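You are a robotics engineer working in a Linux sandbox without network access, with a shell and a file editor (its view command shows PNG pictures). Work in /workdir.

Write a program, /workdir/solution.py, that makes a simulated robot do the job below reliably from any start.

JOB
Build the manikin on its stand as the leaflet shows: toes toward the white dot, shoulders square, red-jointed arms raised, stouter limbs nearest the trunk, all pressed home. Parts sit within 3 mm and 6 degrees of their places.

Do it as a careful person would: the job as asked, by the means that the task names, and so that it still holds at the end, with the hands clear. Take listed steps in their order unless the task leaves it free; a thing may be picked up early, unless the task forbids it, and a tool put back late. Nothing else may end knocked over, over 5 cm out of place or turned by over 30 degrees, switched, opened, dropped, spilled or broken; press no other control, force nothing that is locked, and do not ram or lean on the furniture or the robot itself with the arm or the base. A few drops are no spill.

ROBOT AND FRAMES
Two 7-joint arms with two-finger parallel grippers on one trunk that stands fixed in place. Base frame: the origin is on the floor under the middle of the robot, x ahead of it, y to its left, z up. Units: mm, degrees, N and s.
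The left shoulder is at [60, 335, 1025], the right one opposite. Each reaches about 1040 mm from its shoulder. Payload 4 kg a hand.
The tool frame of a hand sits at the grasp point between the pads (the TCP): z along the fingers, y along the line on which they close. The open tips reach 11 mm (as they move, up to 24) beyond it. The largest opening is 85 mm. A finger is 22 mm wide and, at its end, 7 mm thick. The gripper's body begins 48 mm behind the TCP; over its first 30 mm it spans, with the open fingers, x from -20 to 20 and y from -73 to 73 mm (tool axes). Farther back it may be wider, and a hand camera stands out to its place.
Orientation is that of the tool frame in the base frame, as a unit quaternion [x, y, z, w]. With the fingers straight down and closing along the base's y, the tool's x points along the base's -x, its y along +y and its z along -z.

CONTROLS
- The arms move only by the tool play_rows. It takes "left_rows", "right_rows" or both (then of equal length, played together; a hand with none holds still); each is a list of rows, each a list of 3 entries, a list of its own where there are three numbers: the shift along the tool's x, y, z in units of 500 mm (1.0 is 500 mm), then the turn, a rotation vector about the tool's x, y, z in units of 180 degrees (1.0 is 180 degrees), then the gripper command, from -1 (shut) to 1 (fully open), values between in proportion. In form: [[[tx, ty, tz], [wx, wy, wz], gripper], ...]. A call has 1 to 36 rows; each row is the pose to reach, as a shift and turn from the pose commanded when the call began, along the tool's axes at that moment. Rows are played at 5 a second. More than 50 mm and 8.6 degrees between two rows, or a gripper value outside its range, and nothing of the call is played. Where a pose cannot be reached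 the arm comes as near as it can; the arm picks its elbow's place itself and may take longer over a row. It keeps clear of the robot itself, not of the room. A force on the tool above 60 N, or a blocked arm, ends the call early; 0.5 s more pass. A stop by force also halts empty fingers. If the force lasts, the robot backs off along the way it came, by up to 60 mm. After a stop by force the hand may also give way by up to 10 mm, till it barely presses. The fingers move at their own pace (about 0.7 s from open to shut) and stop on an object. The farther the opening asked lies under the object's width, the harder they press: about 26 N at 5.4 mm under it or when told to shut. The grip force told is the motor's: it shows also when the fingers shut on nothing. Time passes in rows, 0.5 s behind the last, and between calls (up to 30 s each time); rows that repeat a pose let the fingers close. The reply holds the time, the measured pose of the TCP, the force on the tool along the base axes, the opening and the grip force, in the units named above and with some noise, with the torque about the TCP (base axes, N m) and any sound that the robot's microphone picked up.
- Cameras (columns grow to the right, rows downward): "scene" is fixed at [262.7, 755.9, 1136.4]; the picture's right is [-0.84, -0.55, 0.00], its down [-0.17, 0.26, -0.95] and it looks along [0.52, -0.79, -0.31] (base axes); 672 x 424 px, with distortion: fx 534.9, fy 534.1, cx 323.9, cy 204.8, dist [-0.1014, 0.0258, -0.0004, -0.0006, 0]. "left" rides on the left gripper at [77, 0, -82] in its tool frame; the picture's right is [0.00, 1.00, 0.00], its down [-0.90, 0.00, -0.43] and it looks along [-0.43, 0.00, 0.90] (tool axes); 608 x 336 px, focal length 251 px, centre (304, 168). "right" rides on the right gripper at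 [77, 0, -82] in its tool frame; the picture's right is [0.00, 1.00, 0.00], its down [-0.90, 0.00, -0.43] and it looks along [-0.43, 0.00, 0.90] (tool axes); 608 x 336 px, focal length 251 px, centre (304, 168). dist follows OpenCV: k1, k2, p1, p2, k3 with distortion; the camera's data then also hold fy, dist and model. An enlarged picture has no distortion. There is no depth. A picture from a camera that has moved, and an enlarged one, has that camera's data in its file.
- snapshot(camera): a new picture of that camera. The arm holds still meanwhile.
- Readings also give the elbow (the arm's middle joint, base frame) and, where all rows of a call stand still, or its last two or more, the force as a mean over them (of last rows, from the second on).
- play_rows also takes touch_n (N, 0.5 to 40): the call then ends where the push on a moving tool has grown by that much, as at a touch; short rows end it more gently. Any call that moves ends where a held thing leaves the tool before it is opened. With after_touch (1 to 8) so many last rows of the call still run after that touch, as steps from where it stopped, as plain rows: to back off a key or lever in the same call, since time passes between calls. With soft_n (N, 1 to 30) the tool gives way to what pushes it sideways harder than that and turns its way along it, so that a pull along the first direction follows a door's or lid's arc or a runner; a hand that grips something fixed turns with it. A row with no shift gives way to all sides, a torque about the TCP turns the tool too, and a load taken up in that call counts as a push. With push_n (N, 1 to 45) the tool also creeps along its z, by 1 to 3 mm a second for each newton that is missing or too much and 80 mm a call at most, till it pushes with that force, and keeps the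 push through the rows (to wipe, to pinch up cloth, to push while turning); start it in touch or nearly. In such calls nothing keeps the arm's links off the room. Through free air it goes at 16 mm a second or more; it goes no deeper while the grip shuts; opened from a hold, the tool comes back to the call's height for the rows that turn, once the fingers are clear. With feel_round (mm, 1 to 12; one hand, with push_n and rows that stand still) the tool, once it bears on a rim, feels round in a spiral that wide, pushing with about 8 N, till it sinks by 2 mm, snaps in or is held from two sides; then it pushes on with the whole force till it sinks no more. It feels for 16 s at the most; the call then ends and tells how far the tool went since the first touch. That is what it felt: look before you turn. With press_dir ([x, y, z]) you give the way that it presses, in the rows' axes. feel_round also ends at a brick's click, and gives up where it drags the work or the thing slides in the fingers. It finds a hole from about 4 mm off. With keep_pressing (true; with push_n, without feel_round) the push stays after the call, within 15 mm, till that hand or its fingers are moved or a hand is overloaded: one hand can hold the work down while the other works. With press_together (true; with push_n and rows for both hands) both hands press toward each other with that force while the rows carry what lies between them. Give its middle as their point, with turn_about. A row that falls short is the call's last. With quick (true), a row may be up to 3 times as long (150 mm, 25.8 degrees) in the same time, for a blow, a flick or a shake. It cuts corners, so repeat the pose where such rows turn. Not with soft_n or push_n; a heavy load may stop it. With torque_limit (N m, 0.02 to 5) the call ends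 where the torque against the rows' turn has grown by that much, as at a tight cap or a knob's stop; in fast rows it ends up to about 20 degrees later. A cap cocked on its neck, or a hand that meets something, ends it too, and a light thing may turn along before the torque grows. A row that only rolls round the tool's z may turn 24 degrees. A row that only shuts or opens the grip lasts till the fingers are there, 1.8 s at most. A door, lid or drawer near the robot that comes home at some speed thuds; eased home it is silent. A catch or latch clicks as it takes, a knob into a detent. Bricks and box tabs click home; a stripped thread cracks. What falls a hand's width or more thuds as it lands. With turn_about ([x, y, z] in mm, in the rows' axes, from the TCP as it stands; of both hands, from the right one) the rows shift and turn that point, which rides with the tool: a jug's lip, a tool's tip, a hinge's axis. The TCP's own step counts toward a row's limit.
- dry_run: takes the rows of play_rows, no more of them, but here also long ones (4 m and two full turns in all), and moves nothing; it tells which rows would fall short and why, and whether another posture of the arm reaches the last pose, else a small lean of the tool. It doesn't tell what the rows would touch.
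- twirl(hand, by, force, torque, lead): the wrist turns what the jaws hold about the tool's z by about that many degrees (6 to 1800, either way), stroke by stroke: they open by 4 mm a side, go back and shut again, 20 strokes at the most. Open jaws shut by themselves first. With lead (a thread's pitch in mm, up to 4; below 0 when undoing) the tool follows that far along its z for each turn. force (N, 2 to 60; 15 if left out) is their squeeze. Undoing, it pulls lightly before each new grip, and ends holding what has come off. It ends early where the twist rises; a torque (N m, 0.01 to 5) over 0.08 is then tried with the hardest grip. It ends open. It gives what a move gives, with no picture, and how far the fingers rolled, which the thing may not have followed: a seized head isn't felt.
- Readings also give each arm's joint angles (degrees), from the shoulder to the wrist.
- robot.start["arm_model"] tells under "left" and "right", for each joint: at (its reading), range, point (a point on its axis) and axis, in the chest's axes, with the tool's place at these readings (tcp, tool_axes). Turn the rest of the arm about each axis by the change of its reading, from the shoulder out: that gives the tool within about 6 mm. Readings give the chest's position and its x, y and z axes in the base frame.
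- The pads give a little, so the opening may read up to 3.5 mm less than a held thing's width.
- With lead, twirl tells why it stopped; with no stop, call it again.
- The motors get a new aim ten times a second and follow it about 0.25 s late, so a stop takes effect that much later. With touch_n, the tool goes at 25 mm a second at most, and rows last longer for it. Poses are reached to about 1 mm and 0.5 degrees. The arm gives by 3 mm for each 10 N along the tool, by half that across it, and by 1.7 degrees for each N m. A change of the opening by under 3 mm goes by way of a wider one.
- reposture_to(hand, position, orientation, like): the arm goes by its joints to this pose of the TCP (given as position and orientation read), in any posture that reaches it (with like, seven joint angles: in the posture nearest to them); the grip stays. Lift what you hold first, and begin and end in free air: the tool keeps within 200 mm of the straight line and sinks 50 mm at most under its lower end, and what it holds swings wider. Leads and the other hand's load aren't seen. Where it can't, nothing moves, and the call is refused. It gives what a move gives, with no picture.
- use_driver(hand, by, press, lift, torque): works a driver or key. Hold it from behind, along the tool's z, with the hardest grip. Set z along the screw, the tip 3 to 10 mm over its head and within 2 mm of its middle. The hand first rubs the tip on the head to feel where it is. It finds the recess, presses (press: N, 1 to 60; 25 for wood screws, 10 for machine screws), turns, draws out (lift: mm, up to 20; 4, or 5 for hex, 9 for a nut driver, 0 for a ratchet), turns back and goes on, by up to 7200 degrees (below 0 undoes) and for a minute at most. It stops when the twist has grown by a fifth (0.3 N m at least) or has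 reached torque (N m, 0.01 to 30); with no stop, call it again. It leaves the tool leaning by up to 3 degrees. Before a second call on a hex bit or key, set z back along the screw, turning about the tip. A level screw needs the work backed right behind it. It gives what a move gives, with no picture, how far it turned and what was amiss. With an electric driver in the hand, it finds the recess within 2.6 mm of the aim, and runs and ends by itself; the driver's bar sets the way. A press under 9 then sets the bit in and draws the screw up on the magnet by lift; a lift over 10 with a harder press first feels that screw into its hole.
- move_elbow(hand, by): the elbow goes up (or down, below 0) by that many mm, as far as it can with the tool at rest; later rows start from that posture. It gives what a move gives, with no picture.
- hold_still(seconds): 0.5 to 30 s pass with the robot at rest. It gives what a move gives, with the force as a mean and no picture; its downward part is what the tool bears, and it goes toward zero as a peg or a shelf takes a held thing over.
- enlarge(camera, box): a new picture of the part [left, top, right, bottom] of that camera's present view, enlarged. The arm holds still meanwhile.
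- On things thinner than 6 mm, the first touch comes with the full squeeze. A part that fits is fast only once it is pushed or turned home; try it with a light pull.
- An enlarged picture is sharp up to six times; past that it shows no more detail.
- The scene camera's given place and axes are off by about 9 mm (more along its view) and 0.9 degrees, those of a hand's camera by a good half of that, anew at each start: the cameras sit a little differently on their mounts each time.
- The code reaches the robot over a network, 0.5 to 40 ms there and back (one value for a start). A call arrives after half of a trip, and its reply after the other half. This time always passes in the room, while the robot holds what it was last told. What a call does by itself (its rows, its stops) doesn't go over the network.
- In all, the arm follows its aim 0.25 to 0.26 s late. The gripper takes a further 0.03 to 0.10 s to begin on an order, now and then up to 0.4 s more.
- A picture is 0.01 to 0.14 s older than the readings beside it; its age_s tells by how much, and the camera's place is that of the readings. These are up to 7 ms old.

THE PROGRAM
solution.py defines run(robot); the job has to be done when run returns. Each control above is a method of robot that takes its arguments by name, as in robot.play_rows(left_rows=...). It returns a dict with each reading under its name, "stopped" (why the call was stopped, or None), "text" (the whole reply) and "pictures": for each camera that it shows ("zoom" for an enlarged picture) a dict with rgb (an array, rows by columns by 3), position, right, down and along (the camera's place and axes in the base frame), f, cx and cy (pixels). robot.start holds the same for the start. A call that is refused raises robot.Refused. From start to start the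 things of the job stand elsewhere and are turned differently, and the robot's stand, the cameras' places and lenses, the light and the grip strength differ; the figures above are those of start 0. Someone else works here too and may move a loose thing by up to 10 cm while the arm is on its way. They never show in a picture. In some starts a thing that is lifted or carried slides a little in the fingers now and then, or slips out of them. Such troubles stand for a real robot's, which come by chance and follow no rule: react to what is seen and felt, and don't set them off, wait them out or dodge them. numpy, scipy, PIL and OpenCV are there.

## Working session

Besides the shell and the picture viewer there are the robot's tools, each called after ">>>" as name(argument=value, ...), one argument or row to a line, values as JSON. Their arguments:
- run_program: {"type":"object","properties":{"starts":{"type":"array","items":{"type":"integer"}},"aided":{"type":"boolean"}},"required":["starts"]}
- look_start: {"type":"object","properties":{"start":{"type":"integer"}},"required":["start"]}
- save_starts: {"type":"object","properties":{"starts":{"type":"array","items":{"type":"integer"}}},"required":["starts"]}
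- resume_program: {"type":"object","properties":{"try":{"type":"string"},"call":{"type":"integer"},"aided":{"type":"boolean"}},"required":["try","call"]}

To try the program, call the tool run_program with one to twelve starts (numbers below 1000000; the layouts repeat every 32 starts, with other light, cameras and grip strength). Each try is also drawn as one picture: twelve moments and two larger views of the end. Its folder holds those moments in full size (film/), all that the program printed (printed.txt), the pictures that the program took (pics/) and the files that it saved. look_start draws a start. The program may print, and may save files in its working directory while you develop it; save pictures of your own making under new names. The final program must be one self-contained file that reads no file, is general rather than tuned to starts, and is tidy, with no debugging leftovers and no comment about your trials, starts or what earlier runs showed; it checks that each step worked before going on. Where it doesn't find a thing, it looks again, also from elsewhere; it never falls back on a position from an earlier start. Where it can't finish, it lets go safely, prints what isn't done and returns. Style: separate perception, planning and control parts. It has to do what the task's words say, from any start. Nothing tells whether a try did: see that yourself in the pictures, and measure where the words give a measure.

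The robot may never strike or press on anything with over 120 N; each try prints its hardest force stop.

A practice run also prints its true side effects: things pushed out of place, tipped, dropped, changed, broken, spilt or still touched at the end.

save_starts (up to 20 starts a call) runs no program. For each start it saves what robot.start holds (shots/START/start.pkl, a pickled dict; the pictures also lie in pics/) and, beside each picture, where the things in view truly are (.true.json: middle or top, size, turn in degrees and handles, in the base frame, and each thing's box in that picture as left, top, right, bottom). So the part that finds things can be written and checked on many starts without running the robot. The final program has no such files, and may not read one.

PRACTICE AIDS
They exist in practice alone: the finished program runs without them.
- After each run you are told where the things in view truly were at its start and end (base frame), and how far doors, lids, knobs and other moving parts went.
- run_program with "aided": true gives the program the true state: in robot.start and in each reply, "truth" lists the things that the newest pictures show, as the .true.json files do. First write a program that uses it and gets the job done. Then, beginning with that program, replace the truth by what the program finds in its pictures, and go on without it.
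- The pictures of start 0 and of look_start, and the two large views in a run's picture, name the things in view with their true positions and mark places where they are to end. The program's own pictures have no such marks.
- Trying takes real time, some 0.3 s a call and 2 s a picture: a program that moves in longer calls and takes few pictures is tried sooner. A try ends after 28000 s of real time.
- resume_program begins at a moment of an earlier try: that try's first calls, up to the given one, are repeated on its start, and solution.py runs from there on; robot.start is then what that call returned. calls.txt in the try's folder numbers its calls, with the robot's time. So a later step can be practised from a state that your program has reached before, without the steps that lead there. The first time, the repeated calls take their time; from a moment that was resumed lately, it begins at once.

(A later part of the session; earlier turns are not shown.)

```bash
cd /workdir; cat src/5_control.py
```

```text
# ========================================================================= control

class Setback(Exception):
    """A step did not work; looking again and trying anew may help."""


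class Missing(Setback):
    """A part was not found, although the whole table has been searched."""


class Arm:
    """One arm with its gripper and camera."""

    def __init__(self, robot, name):
        self.robot, self.name, self.reading = robot, name, robot.start
        chest = frame(np.transpose(robot.start["chest axes"]), robot.start["chest position"])
        self.joints = Joints(robot.start["arm_model"][name], chest, SIDES[name])
        self.reach = Reach(SIDES[name], self.joints.points[1])
        self.mount, self.bias = Mount(), np.zeros(3)
        self.opening, self.held, self.snaps = 85.0, None, 0

    # ----- readings

    def call(self, control, **arguments):
        try:
            return getattr(self.robot, control)(**arguments)
        except self.robot.Refused as refusal:
            raise Setback(f"the {self.name} arm refused: {refusal}")

    def note(self, reading):
        """Takes in the reply to a move, and gives why that was stopped, if it was."""
        self.reading = reading
        heard = "".join(re.findall("^heard.*", reading["text"], re.MULTILINE))
        self.snaps += heard.count("snap") - heard.count("pop")
        if self.held and (self.width < 3 or "left the tool" in (reading["stopped"] or "")):
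            lost, self.held = self.held, None
            raise Setback(f"the {lost.kind.name} slipped out of the fingers")
        return reading["stopped"]

    def read(self, what):
        return np.array(self.reading[f"{self.name}_{what}"], float)

    @property
    def pose(self):
        """The tool's pose in the frame in which the cameras measure."""
        return frame(Rotation.from_quat(self.read("orientation")).as_matrix(), self.read("position") + self.bias)

    @property
    def width(self):
        return float(self.read("gripper_width"))

    @property
    def force(self):
        return self.read("mean force" if f"{self.name}_mean force" in self.reading else "contact_force")

    @property
    def load(self):
        """The held part where it is now."""
        return Body(self.held.kind, self.pose @ self.held.pose)

    # ----- moves

    def rows(self, poses):
        steps = [step_of(inverse(self.pose) @ pose) for pose in poses]
        command = float(np.clip(self.opening / 42.5 - 1, -1, 1))
        return {f"{self.name}_rows": [[(step[:3] / 500).tolist(), (step[3:] / 180).tolist(), command] for step in steps]}

    def play(self, poses, **options):
        return self.note(self.call("play_rows", **self.rows(poses), **options))

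    def can_follow(self, way):
        verdict = self.call("dry_run", **self.rows(way))["text"]
        return all(float(mm) < 3 and float(degrees) < 2 for mm, degrees in re.findall(r"short by ([\d.]+) mm and ([\d.]+)", verdict))

    def follow(self, way, step=35.0, **options):
        """Moves along the waypoints; gives why it was stopped, if it was."""
        poses = [pose for a, b in zip([self.pose] + way, way) for pose in between(a, b, step, 7)]
        while poses:
            batch, poses = poses[:18], poses[18:]
            stopped = self.play(batch + batch[-1:] * (1 if poses else 2), **options)
            if stopped:
                return stopped
        return None

    def go(self, *way, step=35.0, **options):
        """Moves along the waypoints through free air, and makes sure that it has arrived."""
        for way in (list(way), [way[-1]], [way[-1]]):
            stopped = self.follow(way, step, **options)
            if stopped:
                raise Setback(f"the {self.name} arm was {stopped}")
            miss = step_of(inverse(self.pose) @ way[-1])
            if np.linalg.norm(miss[:3]) < 3 and np.linalg.norm(miss[3:]) < 2:
                return
        raise Setback(f"the {self.name} arm does not reach its pose")

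    def nudge(self, offset):
        """A short shift in the base frame, from the pose last commanded."""
        poses = between(self.pose, shift(offset) @ self.pose, 1.5)
        self.play(poses + poses[-1:] * 2)

    def settle(self, pose, within):
        """Nudges the tool, whose joints move by small jumps, till it is that near the pose: ahead, along the jaws and up."""
        axes = np.array([np.cross(pose[:3, 1], UP), pose[:3, 1], UP])
        for _ in range(5):
            miss = pose[:3, 3] - self.pose[:3, 3]
            if np.linalg.norm(axes @ miss / within) < 1:
                return
            self.nudge(0.6 * miss)

    def reposture(self, pose, like):
        """Goes to a pose by the joints, into the posture nearest to those angles; gives whether there was a way."""
        try:
            reading = self.robot.reposture_to(hand=self.name, position=(pose[:3, 3] - self.bias).tolist(), like=like.tolist(),
                                              orientation=Rotation.from_matrix(pose[:3, :3]).as_quat().tolist())
        except self.robot.Refused:
            return False
        return not self.note(reading)

    def set_fingers(self, opening):
        self.opening = float(np.clip(opening, 0, 85))
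        self.play([self.pose] * 3)

    def grip(self, kind, grasp):
        self.snaps = 0
        self.set_fingers(0)
        if self.width < 3 or abs(self.width - grasp.width + 1) > grasp.doubt:
            self.set_fingers(grasp.width + OPEN_TO_PICK)
            raise Setback(f"the fingers missed the {kind.name}")
        self.held = Body(kind, inverse(grasp.tool))

    def let_go(self, by=OPEN_TO_RELEASE):
        self.held = None
        self.set_fingers(self.width + by)

    def withdraw(self):
        self.go(*[self.pose @ shift(0, 0, -distance) for distance in (3, 8, 16, 30, WITHDRAWAL)])

    def ease(self, rest, down):
        """Gives way to what pushes the tool sideways, while going down by so much; gives the force then."""
        self.nudge(0.17 * (self.force - rest) * (1, 1, 0) - down * UP)
        return self.force - rest

    def unload(self, rest):
        """Backs off until the tool barely presses."""
        for _ in range(8):
            force = self.force - rest
            if force[2] < 2.5 and np.linalg.norm(force[:2]) < 1.5:
                return
            self.ease(rest, -np.clip(0.7 * (force[2] - 1.5), 0, 5))

    # ----- pictures

    def take_in(self, picture):
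        view = View(picture, self.mount)
        self.bias = apply(view.pose, self.mount.tcp) - self.read("position")
        return view

    def picture(self):
        return self.call("snapshot", camera=self.name)["pictures"][self.name]

    def snapshot(self):
        return self.take_in(self.picture())

    def zoom(self, points, margin=12.0):
        """An enlarged picture of those of the points that are in view, with a margin in mm; None if there are none."""
        whole = self.robot.start["pictures"][self.name]
        size = np.array(whole["rgb"].shape[1::-1])
        axes = (self.pose @ CAMERA_MOUNT @ pose_of(self.mount.step))[:3, :3]
        seen = (np.atleast_2d(points) - self.pose[:3, 3]) @ axes + self.mount.tcp
        seen = seen[seen[:, 2] > 30]
        pixels = np.array([whole["cx"], whole["cy"]]) + whole["f"] * seen[:, :2] / seen[:, 2:]
        pixels = pixels[((pixels > 0) & (pixels < size)).all(1)]
        if not len(pixels):
            return None
        share = np.clip(((np.ptp(pixels, axis=0) + 2 * margin * whole["f"] / seen[:, 2].mean()) / size).max(), 1 / 6, 1)
        corner = np.clip((pixels.min(0) + pixels.max(0) - share * size) / 2, 0, size * (1 - share))
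        box = np.r_[corner, corner + share * size].round().astype(int).tolist()
        return self.take_in(self.call("enlarge", camera=self.name, box=box)["pictures"]["zoom"])


class Insertion:
    """Puts the held part on its pin by feel.  seat is the tool's pose with the part home.

    A part is home when it snaps; the hip block, or a part that may have snapped before, when it stands a firm push.
    A part that is put on loosely is left short of its snap."""

    def __init__(self, arm, seat, again=False, loosely=False):
        self.arm, self.seat, self.rest, self.home = arm, seat, arm.force, False
        self.pin_length = 15 if arm.held.kind is HIP else 8
        self.silent, self.loosely = again or arm.held.kind is HIP, loosely

    @property
    def offset(self):
        return self.arm.pose[:3, 3] - self.seat[:3, 3]

    @property
    def on_pin(self):
        return self.home or self.offset[2] < self.pin_length - 2

    def press(self):
        """Presses down, giving way sideways, till the part is home or goes no farther; gives whether it is on the pin."""
        arm, goal = self.arm, 3.3 if self.loosely else -0.5
        for _ in range(14):
            if self.offset[2] > max(goal + 1, 3) and (arm.force - self.rest)[2] < 1:
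                arm.follow([shift((goal - self.offset[2]) * UP) @ arm.pose], step=1.5, touch_n=4)
            if self.loosely and self.offset[2] <= goal + 1:
                break
            down = self.offset[2] < 1.5 and arm.snaps > 0
            push = arm.ease(self.rest, 0.0 if down else np.clip(0.4 * (arm.force - self.rest)[2], 1.5, 3))[2]
            self.home = arm.snaps > 0 or self.silent and self.offset[2] < 1.5 and push > 6
            if self.home and self.offset[2] < 1.5 or push > (10 if self.on_pin else 5):
                break
            if self.offset[2] < -5:
                raise Setback(f"the {arm.held.kind.name} meets no pin")
        on_pin = self.on_pin
        arm.unload(self.rest)
        return on_pin

    def find_pin(self):
        """Lowers the part; while it lands on its rim, hops to where the pin most likely is.  Gives whether it went on."""
        aims = np.mgrid[-3:3.1:0.25, -3:3.1:0.25].reshape(2, -1).T
        chance = (1 + (aims ** 2).sum(1) / 2) ** -3

        def catches(offsets):
            return 1 / (1 + (np.linalg.norm(offsets, axis=-1) / 1.1) ** 4)

        height = self.pin_length + 1.7
        for _ in range(4):
            above = shift(aims[np.argmax(catches(aims[:, None] - aims) @ chance)], height) @ self.seat
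            self.arm.go(at_height(self.arm.pose, above[2, 3]), above, step=3)
            self.arm.settle(above, (0.5, 0.5, 1.2))
            if self.press():
                return True
            chance *= 1 - 0.9 * catches(aims - self.offset[:2])
            height = max(height, self.offset[2] + 2)
        return False
```

```bash
cd /workdir; cat src/1_model.py src/2_perception.py
```

```text
"""Builds the drawing manikin on its stand, in the order of its leaflet.

Model:       the shapes of the parts and of the gripper.
Perception:  finds the parts and fits their outlines to the hand cameras' pictures.
Planning:    chooses hand, grasp and route by reach and clearance.
Control:     moves the arms, grips, and presses parts home by feel.
Job:         ties these together and checks each step.

Lengths are in mm, angles in degrees, forces in N.  A pose is a 4 x 4 matrix.
"""
import itertools
import re
from collections import Counter
from dataclasses import dataclass, field, replace
from functools import cache, cached_property

import cv2
import numpy as np
from scipy.ndimage import gaussian_filter
from scipy.optimize import least_squares
from scipy.spatial import ConvexHull
from scipy.spatial.transform import Rotation

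# ======================================================================== geometry

UP = np.array([0.0, 0.0, 1.0])


def frame(rotation=np.eye(3), origin=(0, 0, 0)):
    pose = np.eye(4)
    pose[:3, :3], pose[:3, 3] = rotation, origin
    return pose


def turn(axes, angles):
    return frame(Rotation.from_euler(axes, angles, degrees=True).as_matrix())


def shift(*offset):
    return frame(origin=np.hstack(offset))


def apply(pose, points):
    """Maps points by a pose, or by each of a stack of poses."""
    points = np.asarray(points, float)
    if points.ndim == 1:
        return pose[..., :3, :3] @ points + pose[..., :3, 3]
    return points @ np.swapaxes(pose[..., :3, :3], -1, -2) + pose[..., None, :3, 3]


def inverse(pose):
    return np.linalg.inv(pose)


def pose_of(step):
    """The pose(s) for a shift and a rotation vector, six numbers each."""
    step = np.asarray(step, float)
    pose = np.zeros(step.shape[:-1] + (4, 4))
    pose[..., :3, :3] = Rotation.from_rotvec(step[..., 3:], degrees=True).as_matrix()
    pose[..., :3, 3], pose[..., 3, 3] = step[..., :3], 1
    return pose


def step_of(pose):
    return np.r_[pose[:3, 3], Rotation.from_matrix(pose[:3, :3]).as_rotvec(degrees=True)]


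def unit(vector):
    return vector / np.linalg.norm(vector, axis=-1, keepdims=True)


def angle_between(a, b):
    return np.degrees(np.arccos(np.clip((unit(a) * unit(b)).sum(-1), -1, 1)))


def bearing(vector):
    return np.degrees(np.arctan2(vector[..., 1], vector[..., 0]))


def wrapped(angle, period=360):
    return (angle + period / 2) % period - period / 2


def levelled(pose):
    return shift(pose[:3, 3]) @ turn("z", bearing(pose[:3, 0]))


def leaning(heading, lean):
    """Tool orientation with level jaws and the camera on top, leaning forward from straight down."""
    return turn("ZY", [heading, -lean]) @ np.diag([1.0, -1, -1, 1])


# =========================================================================== model

USUAL_TABLE_HEIGHT, TABLE_EDGE = 740.0, 560.0
STAND_HEIGHT, STAND_RADIUS, MAT_HEIGHT = 18.0, 55.0, 9.0
CAMERA_MOUNT = shift(77, 0, -82) @ turn("xyz", [-25.5, 0, 90])


class Piece:
    """A convex solid of one material."""

    def __init__(self, material, points):
        self.material, self.points = material, np.asarray(points, float)
        self.faces = np.unique(ConvexHull(self.points).equations.round(5), axis=0)
        self.centre = (self.points.min(0) + self.points.max(0)) / 2
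        self.radius = np.linalg.norm(self.points - self.centre, axis=1).max()

    @cached_property
    def skin(self):
        """Points all over the surface, about 1.5 mm apart on a small piece."""
        spacing = max(1.5, self.radius / 14)
        corners = self.points[ConvexHull(self.points).simplices]
        shares = np.array([(a, b, 8 - a - b) for a in range(9) for b in range(9 - a)]) / 8
        points = (shares @ corners).reshape(-1, 3)
        return points[np.unique((points / spacing).round(), axis=0, return_index=True)[1]]

    def crossing(self, origin, ends):
        """Where the rays from origin (at 0) through the ends (at 1) enter and leave the solid."""
        gap = -(self.faces[:, :3] @ origin + self.faces[:, 3])
        rate = (ends - origin) @ self.faces[:, :3].T
        at = gap / np.where(abs(rate) < 1e-9, 1e-9, rate)
        return np.where(rate < 0, at, -np.inf).max(1), np.where(rate >= 0, at, np.inf).min(1)


def lathe(material, profile, squash=1.0, at=(0, 0), sides=24):
    """A turned piece from (height, radius) pairs, squashed front to back."""
    angles = np.arange(sides) * 2 * np.pi / sides
    ring = np.c_[np.cos(angles), squash * np.sin(angles)]
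    return Piece(material, np.concatenate([np.c_[at + r * ring, np.full(sides, z)] for z, r in profile]))


def ball(material, radius, centre, top=None):
    heights = np.linspace(0, top or centre + 0.8 * radius, 7)
    return lathe(material, [(z, np.sqrt(radius ** 2 - (z - centre) ** 2)) for z in heights])


def pin(base, length=8, at=(0, 0)):
    return lathe("steel", [(base, 2), (base + length - 1.6, 2), (base + length, 1.1)], at=at, sides=12)


def sole():
    points = []
    for z, bevel in ((0, 0), (8.4, 0), (9.2, 0.8)):
        for half, end, corner, way in ((6.6, 8.2, 3.4, 1), (7.3, -22.8, 6.0, -1)):
            for side, angle in itertools.product((1, -1), np.linspace(0, np.pi / 2, 5)):
                points.append([side * (half - corner + (corner - bevel) * np.cos(angle)),
                               end + way * ((corner - bevel) * np.sin(angle) - corner), z])
    return Piece("wood", points)


def block(low, high):
    return Piece("black", list(itertools.product(*zip(low, high))))


class Kind:
    """A sort of part.  Its frame lies at the socket, z up along the pin, the front toward -y.

    period is the turn about z after which it looks the same, 0 for a round part."""

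    def __init__(self, name, period, *pieces):
        self.name, self.period, self.pieces = name, period, pieces
        self.points = np.concatenate([piece.points for piece in pieces])
        self.solid = np.concatenate([piece.points for piece in pieces if piece.material != "steel"])
        self.centre = (self.solid.min(0) + self.solid.max(0)) / 2
        self.height = self.solid[:, 2].max()
        self.radius = np.linalg.norm(self.points - self.centre, axis=1).max()
        self.turn_per_mm = np.degrees(1 / np.hypot(*self.solid[:, :2].T).max()) if period else 0.0
        self.pins = [np.r_[piece.centre[:2], piece.points[:, 2].min()] for piece in pieces if piece.material == "steel"]

    @cached_property
    def skin(self):
        return np.concatenate([piece.skin for piece in self.pieces])

    @cached_property
    def core(self):
        """A hundred points spread just under the surface of the wood."""
        skin = np.concatenate([piece.skin for piece in self.pieces if piece.material != "steel"])
        return self.centre + 0.9 * (np.random.default_rng(0).permutation(skin)[:100] - self.centre)

    @cached_property
    def rests(self):
        """The orientations in which it lies still on a level surface, upright first."""
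        masses = [ConvexHull(piece.points).volume * (4 if piece.material == "steel" else 1) for piece in self.pieces]
        weight = np.average([piece.centre for piece in self.pieces], 0, masses)
        rests = [np.eye(4)]
        for axis in "xy" if self.period == 360 else "x":
            heights = np.array([-apply(turn(axis, a), self.points - weight)[:, 2].min() for a in range(360)])
            for angle in range(20, 341 if self.period == 360 else 181):
                around = np.roll(heights, 20 - angle)[:41] - heights[angle]
                sideways = axis == "x" or abs(wrapped(angle - 90, 180)) < 10
                if sideways and around.argmin() == 20 and min(around[:20].max(), around[21:].max()) > 0.1:
                    rests.append(turn(axis, angle))
        return rests

    def set_down(self, orientation, spot):
        """Its pose when it rests in that orientation with its middle above the spot."""
        middle = apply(orientation, self.centre)
        return shift(spot - np.r_[middle[:2], apply(orientation, self.points)[:, 2].min()]) @ orientation


def alike(kind):
    """The turns that leave a part looking the same."""
    return np.array([turn("z", angle) for angle in range(0, 360, kind.period or 10)])


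STAND = Kind("stand", 360,
             lathe("brown", [(-12.1, 55), (-4.6, 54.9), (-2.3, 52.9), (0, 50)], at=(0, -6), sides=48),
             lathe("white", [(0.4, 6), (0.85, 6)], at=(0, -45)), pin(0, at=(12.5, 0)), pin(0, at=(-12.5, 0)))
FOOT = Kind("foot", 360, sole(), lathe("wood", [(9.2, 5.9), (13, 5.2)]), pin(13))
SHIN = Kind("shin", 0, ball("dark", 5.4, 4.1),
            lathe("wood", [(7, 4.9), (16, 6.07), (24, 6.83), (31, 7.2), (38, 6.8), (44, 5.5)]), pin(44))
THIGH = Kind("thigh", 0, ball("dark", 6.8, 5.1),
             lathe("wood", [(8, 5.95), (17, 7.85), (25, 9.14), (33, 9.79), (40, 9.45), (46, 8)]), pin(46, 15))
HIP = Kind("hip block", 180,
           lathe("wood", [(0, 21.57), (6, 21.86), (12, 21.09), (17, 19.92), (20, 17.04), (22, 14.05)], 0.6), pin(22))
WAIST = Kind("waist ball", 0, ball("dark", 11.33, 7.1, 14), pin(14))
CHEST = Kind("chest", 180,
             lathe("wood", [(0, 14.9), (10, 18), (20, 20.3), (29, 21.7), (36, 19), (39, 4)], 0.62), pin(39),
             *[piece for x in (26.5, -26.5) for piece in (
                 lathe("wood", [(20.8, 2.7), (25, 7.5), (30.8, 7.5), (34, 5.5)], at=(x, 0)), pin(34, at=(x, 0)))])
HEAD = Kind("head", 0, ball("dark", 5.97, 4.6),
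            lathe("wood", [(8.6, 5.6), (13.2, 9.07), (21.4, 11.47), (27.4, 11.43), (34, 8.13), (36.4, 3.5)]))
UPPER_ARM = Kind("upper arm", 0, ball("red", 6.25, 4.5),
                 lathe("wood", [(8, 5.67), (14, 6.89), (20, 7.18), (26, 6.73), (32, 5.95), (37, 5.14)]), pin(37))
FOREARM = Kind("forearm", 0, ball("red", 5.3, 3.86),
               lathe("wood", [(7, 4.89), (13, 5.67), (19, 5.54), (25, 4.96), (31, 4.16)]), pin(31))
HAND = Kind("hand", 180, ball("red", 5.09, 3.75),
            lathe("wood", [(9.2, 4.5), (15.2, 6.74), (23, 5.9), (27, 2.14)], 0.63))
PEG = Kind("peg", 0, lathe("black", [(0, 2), (7, 2)], sides=8))

# The leaflet's steps: the part, the height of its seat above the stand, and the seats' places across the figure.
LEAFLET = [(FOOT, 0, (12.5, -12.5)), (SHIN, 13, (12.5, -12.5)), (THIGH, 57, (12.5, -12.5)), (HIP, 103, (0,)),
           (WAIST, 125, (0,)), (CHEST, 139, (0,)), (HEAD, 178, (0,)), (UPPER_ARM, 173, (26.5, -26.5)),
           (FOREARM, 210, (26.5, -26.5)), (HAND, 241, (26.5, -26.5))]
PARTS = [kind for kind, _, _ in LEAFLET]

# Where on each part the pads should bear: front to back, and height.
GRIP_POINTS = {FOOT: [(-1, 7.6), (-6, 9)], SHIN: [(0, 31)], THIGH: [(0, 34)], HIP: [(0, 12)], WAIST: [(0, 7.4)],
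               CHEST: [(0, 28)], HEAD: [(0, 24.4)], UPPER_ARM: [(0, 19.5)], FOREARM: [(0, 15)], HAND: [(0, 16)]}


@dataclass(eq=False)
class Body:
    kind: Kind
    pose: np.ndarray

    @property
    def centre(self):
        return apply(self.pose, self.kind.centre)

    @property
    def points(self):
        return apply(self.pose, self.kind.points)

    @property
    def upright(self):
        return angle_between(self.pose[:3, 2], UP) < 8


def joined(bodies):
    """Several bodies as one, in the frame of the first."""
    pose = bodies[0].pose
    pieces = [Piece(piece.material, apply(inverse(pose) @ body.pose, piece.points)) for body in bodies for piece in body.kind.pieces]
    return Body(Kind(bodies[0].kind.name, 360, *pieces), pose)


class Figure:
    """The stand, and the parts on it by their places (across the figure, height)."""

    def __init__(self, stand):
        self.stand, self.parts = stand, {}

    @property
    def bodies(self):
        return [self.stand, *self.parts.values()]

    def move(self, change):
        for body in self.bodies:
            body.pose = change @ body.pose

    def pins_at(self, place):
        """The pins that hold the part at this place, each with the body that it belongs to."""
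        planned = apply(self.stand.pose, (place[0], 0, place[1]))
        pins = [(apply(body.pose, base), body) for body in self.bodies for base in body.kind.pins]
        return [(base, body) for base, body in pins if abs(base[2] - planned[2]) < 4 and np.linalg.norm(base - planned) < 17]

    def bearers(self, place):
        return [body for _, body in self.pins_at(place)]

    def seat(self, place):
        """Where a part belongs: square to the stand, on the pins that bear it."""
        return frame(self.stand.pose[:3, :3], np.mean([base for base, _ in self.pins_at(place)], 0))

    def put(self, place, kind, twist=0.0, gap=0.0):
        """Notes a part at its place, turned that far from square and standing that proud; what is above rides on it."""
        self.parts[place] = Body(kind, self.seat(place) @ shift(gap * UP) @ turn("z", twist))
        for other in sorted(self.parts, key=lambda other: other[1]):
            if other[1] > place[1] and self.bearers(other):
                self.parts[other].pose = frame(self.parts[other].pose[:3, :3], self.seat(other)[:3, 3])

    def twist(self, part):
        """How far a part is turned from square."""
        period = part.kind.period
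        return wrapped(bearing(part.pose[:3, 0]) - bearing(self.stand.pose[:3, 0]), period) if period else 0.0

    def open_steps(self):
        """The leaflet's steps that aren't done, each as the kind of part and its empty places."""
        steps = [(kind, [(x, height) for x in across if (x, height) not in self.parts]) for kind, height, across in LEAFLET]
        return [(kind, places) for kind, places in steps if places]


@dataclass
class Ground:
    """What parts rest on: the table's height, the stand, and the mats with their pegs."""
    table: float
    stand: Body
    mats: list = field(default_factory=list)
    pegs: list = field(default_factory=list)

    def lay_mats(self, mats):
        """Notes the mats as they lie now.  The pegs go with a mat that has been moved."""
        for old, new in itertools.product(self.mats, mats):
            yaw = wrapped(bearing(new.pose[:3, 0]) - bearing(old.pose[:3, 0]), 90)
            change = shift(new.centre) @ turn("z", yaw) @ shift(-old.centre)
            if 6 < abs(apply(change, old.points) - old.points).max() < 200:
                for peg in self.pegs:
                    if (peg.centre[1] > 0) == (old.centre[1] > 0):
                        peg.pose = change @ peg.pose
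        self.mats = mats

    def on_peg(self, body):
        return body.upright and any(np.linalg.norm((body.pose - peg.pose)[:3, 3]) < 3 for peg in self.pegs)

    def level(self, points, margin=0.0):
        """The height of the ground under these points, with the raised things grown by the margin."""
        level = np.full(np.shape(points)[:-1], self.table)
        for mat in self.mats:
            on = (abs(apply(inverse(mat.pose), points)[..., :2]) < mat.kind.points[:, :2].max(0) + margin).all(-1)
            level = np.where(on, self.table + MAT_HEIGHT, level)
        on = np.linalg.norm((points - self.stand.centre)[..., :2], axis=-1) < STAND_RADIUS + margin
        return np.where(on, self.table + STAND_HEIGHT, level)


def fingertip(opening):
    """How far the fingers reach beyond the TCP."""
    return np.sqrt(57.5 ** 2 - (opening / 2 - 5.5) ** 2) - 33


def gripper_boxes(opening):
    """The gripper, its camera and the wrist as boxes (low corner, high corner) in the tool frame."""
    half, tip = opening / 2, fingertip(opening)
    finger = [((-11, half, tip - 37.5), (11, half + 7, tip)),
              ((-7, half, tip - 12), (7, half + 11.5, tip - 6)),
              ((-7, half, tip - 38), (7, half + 13.5, tip - 11)),
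              ((-19.5, half, tip - 50), (19.5, half + 32, tip - 36))]
    mirrored = [((x0, -y1, z0), (x1, -y0, z1)) for (x0, y0, z0), (x1, y1, z1) in finger]
    span = min(half + 47, 73)
    body = [((-20, -span, -78), (20, span, tip - 50)), ((-38, -45, -170), (38, 45, -78)), ((-54, -22, -120), (-38, 22, -78))]
    wrist = [((-48, -48, -200), (48, 48, -170)), ((-70, -70, -350), (70, 70, -200))]
    return np.array(finger + mirrored + body + wrist + [((38, -22, -125), (102, 22, -70))])


def pad(side):
    """A finger's end, with its rounded corners, in the frame of the fully open tool."""
    tip, arc = fingertip(85) - 0.8, np.linspace(0, np.pi / 2, 5)
    rim = [(8 + 3 * np.cos(angle), tip - 3 + 3 * np.sin(angle)) for angle in arc] + [(11, tip - 37)]
    return Piece("black", [(way * x, side * y, z) for x, z in rim for way in (1, -1) for y in (42.6, 49.6)])


def swept(boxes, length):
    """The room that the boxes pass through as the tool backs off that far."""
    return boxes - [[0, 0, length], [0, 0, 0]]


def fingers(pose, opening):
    """The fingers as a body, for what they hide in a picture."""
    return Body(Kind("fingers", 360, *[block(*box) for box in gripper_boxes(opening)[:9]]), pose)


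# ====================================================================== perception

WOOD_WARMTH = 0.25


@dataclass
class Mount:
    """How a hand's camera truly sits: a step in its own axes, its arm's offset in the base frame, and where it has the TCP."""
    step: np.ndarray = field(default_factory=lambda: np.zeros(6))
    offset: np.ndarray = field(default_factory=lambda: np.zeros(3))
    tcp: np.ndarray = field(default_factory=lambda: inverse(CAMERA_MOUNT)[:3, 3])

    def camera(self, told):
        return shift(self.offset) @ told @ pose_of(self.step)


class View:
    """One picture with its camera."""

    def __init__(self, picture, mount):
        axes = np.array([picture["right"], picture["down"], picture["along"]], float).T
        self.told = frame(Rotation.from_matrix(axes).as_matrix(), picture["position"])
        self.mount, self.focal = mount, picture["f"]
        self.middle = np.array([picture["cx"], picture["cy"]]) - 0.5
        self.rgb = cv2.GaussianBlur(picture["rgb"].astype(np.float32), (0, 0), 0.8)
        self.size = np.array(self.rgb.shape[1::-1])
        red, green, blue = np.log(self.rgb + 8).transpose(2, 0, 1)
        self.warmth, self.yellowness = red - blue, 2 * green - red - blue
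        self.tones = np.dstack([self.warmth, self.yellowness, (red + green + blue) / 6])

    @property
    def pose(self):
        return self.mount.camera(self.told)

    def project(self, points, pose=None):
        seen = apply(inverse(self.pose if pose is None else pose), points)
        return self.middle + self.focal * seen[..., :2] / np.maximum(seen[..., 2:], 1)

    def ray(self, pixel):
        pixel = np.asarray(pixel, float)
        return np.append((pixel - self.middle) / self.focal, np.ones(pixel.shape[:-1] + (1,)), -1) @ self.pose[:3, :3].T

    def on_level(self, pixel, height):
        eye, ray = self.pose[:3, 3], self.ray(pixel)
        return eye + ray * (height - eye[2]) / np.minimum(ray[..., 2:], -1e-6)

    def scale(self, point):
        """Pixels for each mm at that point."""
        return self.focal / max(apply(inverse(self.pose), point)[2], 1)

    def shows(self, pixels, border=3):
        return ((pixels >= border) & (pixels <= self.size - 1 - border)).all(-1)

    def silhouette(self, bodies, materials=None):
        mask = np.zeros(self.warmth.shape, np.uint8)
        for body in bodies:
            for piece in body.kind.pieces:
                if materials is None or piece.material in materials:
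                    pixels = np.clip(self.project(apply(body.pose, piece.points)), -4000, 4000)
                    cv2.fillConvexPoly(mask, cv2.convexHull((pixels * 8).astype(np.int32)), 1, shift=3)
        return mask > 0

    def edge_maps(self, slack):
        """For each of eight directions, how strong an edge lies within slack pixels."""
        tones = cv2.GaussianBlur(self.tones, (0, 0), 0.8)
        across, down = (cv2.Sobel(tones, -1, dx, 1 - dx) / 8 for dx in (1, 0))
        xx, xy, yy = (across * across).sum(2), (across * down).sum(2), (down * down).sum(2)
        strength = np.clip(np.sqrt(xx + yy) / 0.06 - 0.25, 0, 1)
        direction = np.arctan2(2 * xy, xx - yy)
        disc = cv2.getStructuringElement(cv2.MORPH_ELLIPSE, (2 * slack + 1,) * 2)
        return np.array([cv2.GaussianBlur(cv2.dilate(strength * np.maximum(np.cos(direction - angle), 0) ** 2, disc),
                                          (0, 0), 0.6 * slack) for angle in np.arange(8) * np.pi / 4])

    def edges(self, pixels, normals, reach):
        """The colour edges next to these pixels along their normals: how far off, and whether there is one."""
        steps = np.arange(-reach - 2, reach + 2.01, 0.5)
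        at = (pixels[:, None] + steps[:, None] * normals[:, None]).astype(np.float32)
        tones, rgb = (np.linalg.norm(np.gradient(cv2.remap(image, at, None, cv2.INTER_LINEAR,
                                                           borderMode=cv2.BORDER_REPLICATE), axis=1), axis=2) * 2
                      for image in (self.tones, self.rgb))
        peaks = (tones >= np.roll(tones, 1, 1)) & (tones >= np.roll(tones, -1, 1)) & (abs(steps) <= reach)
        merit = np.sqrt(tones) * peaks * np.exp(-0.5 * (steps / reach) ** 2)
        best = merit.argmax(1)
        rows = np.arange(len(best))
        weight = rgb ** 3 * (abs(steps - steps[best, None]) <= 2) + 1e-9
        return (weight * steps).sum(1) / weight.sum(1), (merit[rows, best] > 0) & (tones[rows, best] > 0.035)


@dataclass
class Outline:
    """Points of a body, in its own frame, that lie on its visible outline in a view."""
    view: View
    points: np.ndarray
    normals: np.ndarray
    piece: np.ndarray

    def only(self, keep):
        return Outline(self.view, self.points[keep], self.normals[keep], self.piece[keep])


def trace(body, view, others=(), spacing=4.0):
    """The outline of a body's pieces, without what is hidden or lies against the same material."""
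    points, normals, owners = [], [], []
    for index, piece in enumerate(body.kind.pieces):
        pixels = view.project(apply(body.pose, piece.points))
        ring = cv2.convexHull(pixels.astype(np.float32), returnPoints=False)[:, 0]
        ring = np.r_[ring, ring[0]]
        sides = np.diff(pixels[ring], axis=0)
        along = np.r_[0, np.cumsum(np.linalg.norm(sides, axis=1))]
        at = np.linspace(0, along[-1], int(np.clip(along[-1] / spacing, 8, 200)) + 1)[1:] - 1e-3
        points.append(np.column_stack([np.interp(at, along, column) for column in piece.points[ring].T]))
        normals.append(unit(sides[np.searchsorted(along, at) - 1] @ [[0, -1], [1, 0]]))
        owners.append(np.full(len(at), index))
    outline = Outline(view, *map(np.concatenate, (points, normals, owners)))
    outline = outline.only(view.shows(view.project(apply(body.pose, outline.points))))

    camera = view.pose
    beside = apply(body.pose, outline.points) + outline.normals @ camera[:3, :2].T * 1.5 / view.scale(body.centre)
    materials = np.array([piece.material for piece in body.kind.pieces])[outline.piece]
    keep = np.ones(len(beside), bool)
    for other in (body, *others):
        eye, ends = apply(inverse(other.pose), camera[:3, 3]), apply(inverse(other.pose), beside)
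        for index, piece in enumerate(other.kind.pieces):
            near = keep & (np.linalg.norm(np.cross(unit(ends - eye), piece.centre - eye), axis=1) < piece.radius)
            if other is body:
                near &= outline.piece != index
            if near.any():
                enters, leaves = piece.crossing(eye, ends[near])
                keep[near] = (enters >= leaves) | ((enters > 0.9995) & (materials[near] != piece.material))
    return outline.only(keep)


def search(outlines, place, spread):
    """The step, within about three spreads, whose pose place(step) lays the outlines best on edges."""
    random = np.random.default_rng(0)
    steps = np.vstack([np.zeros(6), random.normal(size=(2500, 6)) * spread * 1.3])
    for slack, scatter in ((6, 0.25), (3, 0.1), (2, 0)):
        poses, merit = place(steps), -0.008 * ((steps / spread) ** 2).sum(1)
        for outline in outlines:
            few = outline.only(slice(None, None, len(outline.points) // 90 + 1))
            pixels = np.clip(outline.view.project(apply(poses, few.points)).round(), 0, outline.view.size - 1).astype(int)
            direction = (bearing(few.normals) / 22.5).round().astype(int) % 8
            merit += outline.view.edge_maps(slack)[direction, pixels[..., 1], pixels[..., 0]].mean(1)
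        best = steps[np.argsort(-merit)[:30]]
        steps = np.vstack([best, np.repeat(best, 40, 0) + random.normal(size=(1200, 6)) * spread * scatter])
    return best[0]


@dataclass
class Fit:
    """A fitted body, and for each view which points of its outline lie on an edge."""
    body: Body
    hits: list

    @property
    def length(self):
        return sum(map(len, self.hits))

    @property
    def support(self):
        """The share of the outline that lies on edges."""
        return np.concatenate(self.hits).mean() if self.hits else 0.0

    @property
    def merit(self):
        """The support, marked down where only a scrap of the outline is in view."""
        return self.support * min(self.length / 40, 1)

    @property
    def good(self):
        return self.support > 0.62


def fit(body, views, spread, others=(), about=None, wide=True):
    """Lays a body's outline on the edges in the views.

    spread says how far it may shift and turn along the axes of the pose about (the base's, at its centre)."""
    spread = np.maximum(spread, 1e-3)
    about = shift(body.centre) if about is None else about

    def place(step):
        return about @ pose_of(step) @ inverse(about) @ body.pose

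    def outlines_at(step):
        outlines = [trace(Body(body.kind, place(step)), view, others) for view in views]
        return [outline for outline in outlines if len(outline.points) >= 12]

    def match(step, reach):
        for outline in outlines_at(step):
            pixels = outline.view.project(apply(place(step), outline.points))
            off, found = outline.view.edges(pixels, outline.normals, reach)
            yield outline, pixels + off[:, None] * outline.normals, found, off

    def misses(step, matches):
        pose = place(step)
        return np.concatenate([((outline.view.project(apply(pose, outline.points)) - edge) * outline.normals).sum(1)[found]
                               for outline, edge, found, _ in matches] + [np.zeros(0)])

    step = search(outlines_at(np.zeros(6)), place, spread) if wide else np.zeros(6)
    for reach in (5, 4, 3, 2.5):
        matches = list(match(step, reach))
        for _ in range(3):
            miss = misses(step, matches)
            slopes = np.column_stack([(misses(step + nudge, matches) - miss) * 100 for nudge in np.eye(6) * 0.01])
            weighted = slopes.T * 0.25 / (1 + (miss / (0.4 * reach)) ** 2)
            step = step - np.linalg.solve(weighted @ slopes + np.diag(spread ** -2.0), weighted @ miss + step / spread ** 2)
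    return Fit(Body(body.kind, place(step)), [found & (abs(off) < 2) for _, _, found, off in match(step, 3)])


def register(view, body, others):
    """Shifts a view's camera so that it shows a body where that is known to be; gives whether the body was seen."""
    found = fit(body, [view], [1.5, 1.5, 1.5, 0, 0, 0], others)
    if found.good:
        view.told = shift(body.centre - found.body.centre) @ view.told
    return found.good
```

```bash
cd /workdir; cat dbg.py; cat t40.py; cat exp1.py; cat resume.txt; cat ed.py; cat drill.py
```

```text
# ---- development only
import pickle as _pk, time as _tm, traceback as _tb, sys as _sys, os as _os
np.set_printoptions(precision=2, suppress=True, linewidth=170)
_fit, _run, _N = fit, run, [0]
_LOG = open('log.txt', 'w', buffering=1)
_print = print
def print(*a, **k):
    _print(*a, file=_LOG, **k)
    if str(a[0]).startswith(('Looking again', 'Not done', 'The man', 'DROP', 'TWIST', 'RESEAT')): _print(*a)
def _draw(view, b, others, txt):
    im = np.clip(view.rgb, 0, 255).astype(np.uint8).copy()
    o = trace(b, view, others)
    if len(o.points):
        px = view.project(apply(b.pose, o.points)); off, ok = view.edges(px, o.normals, 3); ok &= abs(off) < 2
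        for p, k in zip(px, ok): cv2.circle(im, tuple((p * 16).astype(int).tolist()), 12, (0, 255, 0) if k else (255, 0, 255), -1, cv2.LINE_AA, 4)
    cv2.putText(im, txt, (4, 14), 0, .5, (255, 255, 0), 1, cv2.LINE_AA)
    return im
def fit(body, views, spread, others=(), about=None, wide=True):
    f = _fit(body, views, spread, others, about, wide)
    who = _sys._getframe(1).f_code.co_name
    if who not in ('find_standing', 'find_stand', 'tumble', 'recognise', 'find_fallen', 'find_tcp', 'lying'):
        _N[0] += 1
        A = shift(body.centre) if about is None else about
        print(f'  fit{_N[0]} {who} {body.kind.name}', step_of(inverse(A) @ f.body.pose @ inverse(body.pose) @ A), '%.2f' % f.support, [(len(h), int(100 * h.mean())) for h in f.hits], 'at', f.body.pose[:3, 3], 'tilt %.1f' % angle_between(f.body.pose[:3, 2], UP))
        if views: cv2.imwrite(f'fit{_N[0]:03}.jpg', np.hstack([_draw(v, f.body, others, f'{_N[0]} {who} {body.kind.name}') for v in views])[..., ::-1])
        _pk.dump((body.kind.name, body.pose, [v._pic for v in views], [v.mount for v in views and []], [(v.mount.step, v.mount.offset) for v in views], spread, about, wide, [(o.kind.name, o.pose, o.kind.points if o.kind.name == 'fingers' else None) for o in others]), open(f'fit{_N[0]:03}.pkl', 'wb'))
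    return f
_vinit = View.__init__
def _vi(s, picture, mount):
    _vinit(s, picture, mount); s._pic = picture
View.__init__ = _vi
_note = Arm.note
def _n(s, r):
    ex = [x for x in r['text'].split('\n') if x and not x.startswith(('stop', 'left_', 'right_', 'chest', 'time_s', 'left joints', 'right joints'))]
    if ex or r['stopped']: print('   >>', s.name, r['time_s'], _sys._getframe(2).f_code.co_name, (r['stopped'] or '')[:70], ex)
    if s.held and 'left the tool' in (r['stopped'] or ''): print('  SLIP', s.held.kind.name, r[s.name + '_position'])
    return _note(s, r)
Arm.note = _n
_ps = plan_step
def plan_step(*a, **k):
    m, i = r = _ps(*a, **k)
    if m:
        t, l = m.taken @ m.grasp.tool, m.left @ m.grasp.tool
        print(f'PLAN {m.part.kind.name} {m.hand} at {m.part.centre.round()} az {bearing(t[:3,2]):.0f} {bearing(l[:3,2]):.0f} lean {angle_between(t[:3,2],-UP):.0f} {angle_between(l[:3,2],-UP):.0f} w {m.grasp.width:.1f} cost {m.grasp.cost:.1f} {m.cost:.1f}')
    else: print('PLAN none')
    return r
_pr = plan_relay
def plan_relay(*a):
    m = _pr(*a)
    if m:
        t, l = m.taken @ m.grasp.tool, m.left @ m.grasp.tool
        print(f'RELAY {m.part.kind.name} {m.hand} at {m.part.centre.round()} to {m.left[:3,3].round()} az {bearing(t[:3,2]):.0f} {bearing(l[:3,2]):.0f} lean {angle_between(t[:3,2],-UP):.0f} {angle_between(l[:3,2],-UP):.0f} cost {m.cost:.1f}')
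    return m
_rp = Arm.reposture
def _r2(s, pose, like):
    print('  reposture', s.name, s.read('joint angles').round(), like.round()); r = _rp(s, pose, like); print('   ->', r); return r
Arm.reposture = _r2
_cf = Arm.can_follow
def _c2(s, way):
    ok = _cf(s, way)
    if not ok: print('  cannot', s.name, s.read('joint angles').round(), len(way), s.robot.dry_run(**s.rows(way))['text'][:260])
    return ok
Arm.can_follow = _c2
_cal = calibrate
def calibrate(s, m):
    r = _cal(s, m); print('CAL', len(s), step_of(r[0].pose), round(r[1], 2), m[0].step, m[1].step, m[1].offset); return r
_su = Workplace.set_up
def _su2(s):
    _su(s); print('TCP', *[apply(CAMERA_MOUNT @ pose_of(a.mount.step), a.mount.tcp) for a in s.arms.values()])
Workplace.set_up = _su2
_id = find_standing
def find_standing(v, p, *a):
    b = _id(v, p, *a); print('  id', p.spot.round(), b and (b.kind.name, b.centre.round())); return b
_ff = find_fallen
def find_fallen(views, spot, kinds, ground, others):
    _N[0] += 1; n = _N[0]; t0 = _tm.process_time(); _FF[:] = []
    b = _ff(views, spot, kinds, ground, others)
    print(f'  FALLEN{n}', spot.round(), len(views), [k.name for k in kinds][:4], np.array(_FF), b and (b.kind.name, b.centre.round(1), 'tilt %.0f' % angle_between(b.pose[:3, 2], UP), 'gap %.1f' % (b.points[:, 2] - ground.level(b.points)).min()), 'cpu %.0f' % (_tm.process_time() - t0))
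    if kinds:
        T = [_draw(v, b, others, f'{n} {b.kind.name}') if b else np.clip(v.rgb, 0, 255).astype(np.uint8) for v in views]
        cv2.imwrite(f'fallen{n:03}.jpg', np.hstack([t[:, 136:472] for t in T])[..., ::-1])
        with open(f'fallen{n:03}.pkl', 'wb') as f:
            p = _P(f); p.seen = {}; p.dump(([(v._pic, v.mount) for v in views], spot, kinds, ground, others))
    return b
_FF = []
_tu = tumble
def tumble(*a):
    f = _tu(*a); _FF.append(f.support); return f
_prs = plan_rescue
def plan_rescue(*a):
    m = _prs(*a)
    if m:
        t, l = m.taken @ m.grasp.tool, m.left @ m.grasp.tool
        print(f'RESCUE {m.part.kind.name} {m.hand} at {m.part.centre.round()} to {m.left[:3,3].round()} az {bearing(t[:3,2]):.0f} {bearing(l[:3,2]):.0f} lean {angle_between(t[:3,2],-UP):.0f} w {m.grasp.width:.0f} skew {angle_between(m.grasp.tool[:3,1], UP):.0f} cost {m.cost:.1f}')
    else: print('RESCUE none')
    return m
_sf = Arm.set_fingers
def _s(s, o):
    _sf(s, o); print('  fingers', s.name, round(o, 1), s.width, s.read('grip_force'), s.force, s.read('joint angles').round(), s.reading['time_s'])
Arm.set_fingers = _s
_CALLS = [0]
class _R:
    def __init__(s, r): s._r = r; s.start = r.start; s.Refused = r.Refused
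    def __getattr__(s, n):
        f = getattr(s._r, n)
        def g(**k):
            _CALLS[0] += 1
            r = f(**k)
            if r.get('truth') and n == 'snapshot': _TRUTH.append(r['truth'])
            return r
        return g
_KINDS = {k.name: k for k in PARTS + [STAND] + [v for v in list(globals().values()) if isinstance(v, Kind)]}
class _P(_pk.Pickler):
    def persistent_id(s, o):
        if isinstance(o, Kind) and _KINDS.get(o.name) is o: return ('K', o.name)
        if isinstance(o, _R): return ('R', 0)
        if isinstance(o, type) and globals().get(o.__name__) is o: return ('C', o.__name__)
        if isinstance(o, (Kind, Piece, Body, Ground, Mount, Arm, Builder, Reach, Joints, Workplace, Figure)): 
            if id(o) not in s.seen:
                s.seen[id(o)] = o; return ('N', id(o), type(o).__name__, o.__dict__)
            return ('O', id(o))
class _U(_pk.Unpickler):
    def persistent_load(s, p):
        if p[0] == 'K': return _KINDS[p[1]]
        if p[0] == 'R': return s.robot
        if p[0] == 'C': return globals()[p[1]]
        o = s.seen.setdefault(p[1], None)
        if o is None: o = s.seen[p[1]] = object.__new__(globals()[p[2]])
        if p[0] == 'N': o.__dict__.update(p[3])
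        return o
def _save(b):
    with open(f'state{_CALLS[0]:04}.pkl', 'wb') as f:
        p = _P(f); p.seen = {}; p.dump((b, {k: {**v, 'rgb': v['rgb'][:, :, :1] * 0} for k, v in b.work.arms['left'].robot.start['pictures'].items() if k != 'scene'}))
    print('STATE', _CALLS[0], len(b.work.figure.parts))
def _load(name, robot):
    u = _U(open(name, 'rb')); u.seen = {}; u.robot = robot
    return u.load()
_ap = Builder.perform
def _a(s, m, *a):
    _save(s)
    if m.__name__ == 'reseat': print(' RESEAT', s.work.figure.parts[a[0]].kind.name, '%.1f' % s.work.figure.twist(s.work.figure.parts[a[0]]), a[0] in s.unpressed)
    return _ap(s, m, *a)
Builder.perform = _a
_ex = Builder.examine
def _e(s, place, kind, views):
    _ex(s, place, kind, views); p = s.work.figure.parts.get(place)
    print('  DEV', kind.name, place, p and round(float(s.work.figure.twist(p)), 1), place in s.unpressed)
Builder.examine = _e
_ea = Arm.ease
def _e2(s, rest, down):
    r = _ea(s, rest, down); ins = _sys._getframe(1).f_locals.get('self')
    print('    ', ins.offset if isinstance(ins, Insertion) else 'unload', r.round(1), s.width, s.snaps); return r
Arm.ease = _e2
_ip = Insertion.press
def _p(s):
    print('  above', s.offset); return _ip(s)
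Insertion.press = _p
_lm = Ground.lay_mats
def _l2(s, mats):
    print('  MATS', [(m.centre[:2].round(1), round(float(bearing(m.pose[:3, 0])), 1), np.ptp(m.kind.points, axis=0)[:2].round()) for m in mats]); _lm(s, mats)
Ground.lay_mats = _l2
_sv = Workplace.survey
def _s3(s):
    _sv(s); print('  SURVEY wanted', {k.name: n for k, n in s.wanted().items()}, 'lying', [(b.kind.name, b.centre.round(), round(float(angle_between(b.pose[:3, 2], UP)))) for b in s.loose if not b.upright])
    seen = {}
    for t in _TRUTH[-40:]:
        for x in t: seen[x['name']] = seen.get(x['name'], set()) | {(tuple(x.get('centre', ())), x.get('yaw'))}
    for k in list(s.wanted()) + [b.kind for b in s.loose if not b.upright]: print('  TRUTH', k.name, seen.get('manikin ' + k.name))
    del _TRUTH[:]
Workplace.survey = _s3
_TRUTH = []
def run(robot):
    robot = _R(robot); t0 = _tm.time()
    try:
        if robot.start['time_s'] > 1:
            name = open('/workdir/resume.txt').read().strip()
            b, pics = _load(name, robot); _CALLS[0] = int(name[-8:-4])
            robot.start['pictures'] = pics
            for a in b.work.arms.values(): a.reading = robot.start
            b.build(); b.finish()
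        else: _run(robot)
    except Exception: print(_tb.format_exc()); _print(_tb.format_exc()[-150:])
    print('REAL', round(_tm.time() - t0), 'CPU', round(_tm.process_time()))
import os, sys, json, pickle
os.makedirs('off', exist_ok=True); os.chdir('off'); sys.path.insert(0, '/workdir')
import solution as S, numpy as np, cv2
from solution import *
from PIL import Image
def pic(f):
    j = json.load(open(f[:-3] + 'json')); j['rgb'] = np.array(Image.open(f).convert('RGB')); return j
b, _ = S._load('/workdir/runs/043_start48863/state0362.pkl', None)
work = b.work; arm, watcher = work.arms['right'], work.arms['left']
name, pose0, pics, _, mounts, spread, about, wide, others = pickle.load(open('/workdir/runs/043_start48863/fit076.pkl', 'rb'))
P = '/workdir/runs/042_start48863/pics/'
own, aside = pic(P + '414_zoom.png'), pic(P + '415_zoom.png')
o0, o1 = View(pics[0], arm.mount), View(own, arm.mount)
change = o1.pose @ inverse(o0.pose)
fing = [(p, pts) for n, p, pts in others if n == 'fingers']
tool = change @ fing[1][0]
class A:
    name = 'right'; pose = tool; held = Body(HEAD, inverse(fing[1][0]) @ pose0)
    load = property(lambda s: Body(s.held.kind, s.pose @ s.held.pose))
    def zoom(s, *a): return View(own, arm.mount)
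class W:
    def zoom(s, *a): return View(aside, watcher.mount)
a = A()
Workplace.hands = property(lambda s: [fingers(fing[0][0], 20), fingers(tool, 22.7), a.load])
work.other = lambda arm: W()
b.aim(a, (0, 178))
print = S._print
print(open('log.txt').read())

def run(robot):
    robot = _R(robot)
    try:
        b, pics = _load('/workdir/runs/043_start7113/state0184.pkl', robot)
        robot.start['pictures'] = pics
        for a in b.work.arms.values(): a.reading = robot.start
        work, figure = b.work, b.work.figure
        def truth():
            r = robot.snapshot(camera="scene")
            _print([(t['name'][8:], t['centre'], t['yaw']) for t in r.get('truth', []) if abs(t['centre'][1]) < 100 and 'leaf' not in t['name']])
        truth()
        for a in work.arms.values(): a.snapshot()
        for place in [(12.5, 0), (-12.5, 0)]:
            b.examine(place, FOOT, work.look(figure.parts[place].points))
        place = max([(12.5, 0), (-12.5, 0)], key=lambda p: abs(figure.twist(figure.parts[p])))
        part, seat = figure.parts[place], figure.seat(place)
        _print('twist', figure.twist(part))
        move = plan_turn(work.reaches, part, -figure.twist(part), work.bodies, work.ground)
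        _print(move and (move.hand, move.cost, move.grasp.tool.round(1)))
        arm, grasp = work.arms[move.hand], move.grasp
        b.prepare(arm, [move.taken @ grasp.tool, move.left @ grasp.tool], seat)
        b.take(arm, move)
        truth()
        twist = figure.twist(part)
        _print('twist', twist, arm.force)
        start = arm.pose @ inverse(grasp.tool)
        if LIFT:
            for up in (1, 2, 3, 4, 5):
                arm.play([shift(up * UP) @ start @ grasp.tool] * 3); _print(up, arm.force, arm.snaps, arm.reading["text"].split("\n")[-1][:50], (arm.pose - start @ grasp.tool)[:3, 3])
            truth()
        for angle in np.linspace(0, -twist, 4)[1:]:
            arm.play([shift(LIFT * UP) @ start @ turn('z', angle) @ grasp.tool] * 3); _print(angle, arm.force, arm.read('ft_torque'), arm.snaps)
        truth()
        if LIFT:
            ins = Insertion(arm, start @ turn('z', -twist) @ grasp.tool, again=True); ins.press(); _print(ins.home, arm.snaps)
        arm.let_go(); arm.withdraw()
        truth()
    except Exception: _print(_tb.format_exc())
/workdir/runs/017_start3/state0186.pkl
def sub(f, a, b):
    p = '/workdir/' + (f if f.endswith('.py') else [x for x in __import__('glob').glob('src/*.py', root_dir='/workdir') if x[4] == f][0])
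    s = open(p).read(); assert s.count(a) == 1, (f, s.count(a), a); open(p, 'w').write(s.replace(a, b))
def cut(f, a, z, b):
    p = '/workdir/' + (f if f.endswith('.py') else [x for x in __import__('glob').glob('src/*.py', root_dir='/workdir') if x[4] == f][0])
    s = open(p).read(); assert s.count(a) == 1, (f, s.count(a), a); i = s.index(a); j = s.index(z, i); open(p, 'w').write(s[:i] + b + s[j:])


# ---- practice drills (development only): parts are let fall or turned on purpose
_P_DROP, _P_TWIST = _DRILL
_RNG, _DROP = [None], {'in': None, 'n': Counter()}
def _rng(arm):
    if _RNG[0] is None: _RNG[0] = np.random.default_rng(int(abs(np.sum(arm.robot.start['left_joint angles'])) * 1000) + _SEED)
    return _RNG[0]
_tk = Builder.take
def _t(s, arm, move):
    _tk(s, arm, move); r = _rng(arm); k = move.part.kind
    loose = any(move.part is b for b in s.work.loose)
    _DROP['in'] = int(r.integers(2, 26)) if loose and r.random() < _P_DROP * {FOOT: 3, WAIST: 2.5, HAND: 1.5}.get(k, 1) * 0.25 ** _DROP['n'][k] else None
Builder.take = _t
_pl = Arm.play
def _p2(s, poses, **o):
    n = _DROP['in']
    if s.held and n is not None and not o:
        if n >= len(poses): _DROP['in'] -= len(poses)
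        else:
            _DROP['in'] = None; _DROP['n'][s.held.kind] += 1
            k = s.held.kind; poses = poses[:n + 3]; rows = s.rows(poses)
            for row in rows[s.name + '_rows'][n:]: row[2] = min((s.width + 6) / 42.5 - 1, 1)
            s.reading = s.call('play_rows', **rows); print('DROP', k.name, s.load.centre.round())
            s.held = None; s.opening = s.width + 3
            raise Setback(f'the {k.name} was let fall')
    return _pl(s, poses, **o)
Arm.play = _p2
_mt = Builder.mount
def _m(s, arm, place, goal):
    k = arm.held.kind; r = _rng(arm)
    if k is HAND and r.random() < _P_TWIST:
        a = r.choice([-1, 1]) * r.uniform(5, 25); print('TWIST', k.name, round(a)); goal = goal @ turn('z', a)
    return _mt(s, arm, place, goal)
Builder.mount = _m
PATIENCE = 5
_ts = Builder.take_stock
def _t3(s):
    if _CALLS[0] > 1700: raise RuntimeError('drill time is up')
    _ts(s)
Builder.take_stock = _t3
```

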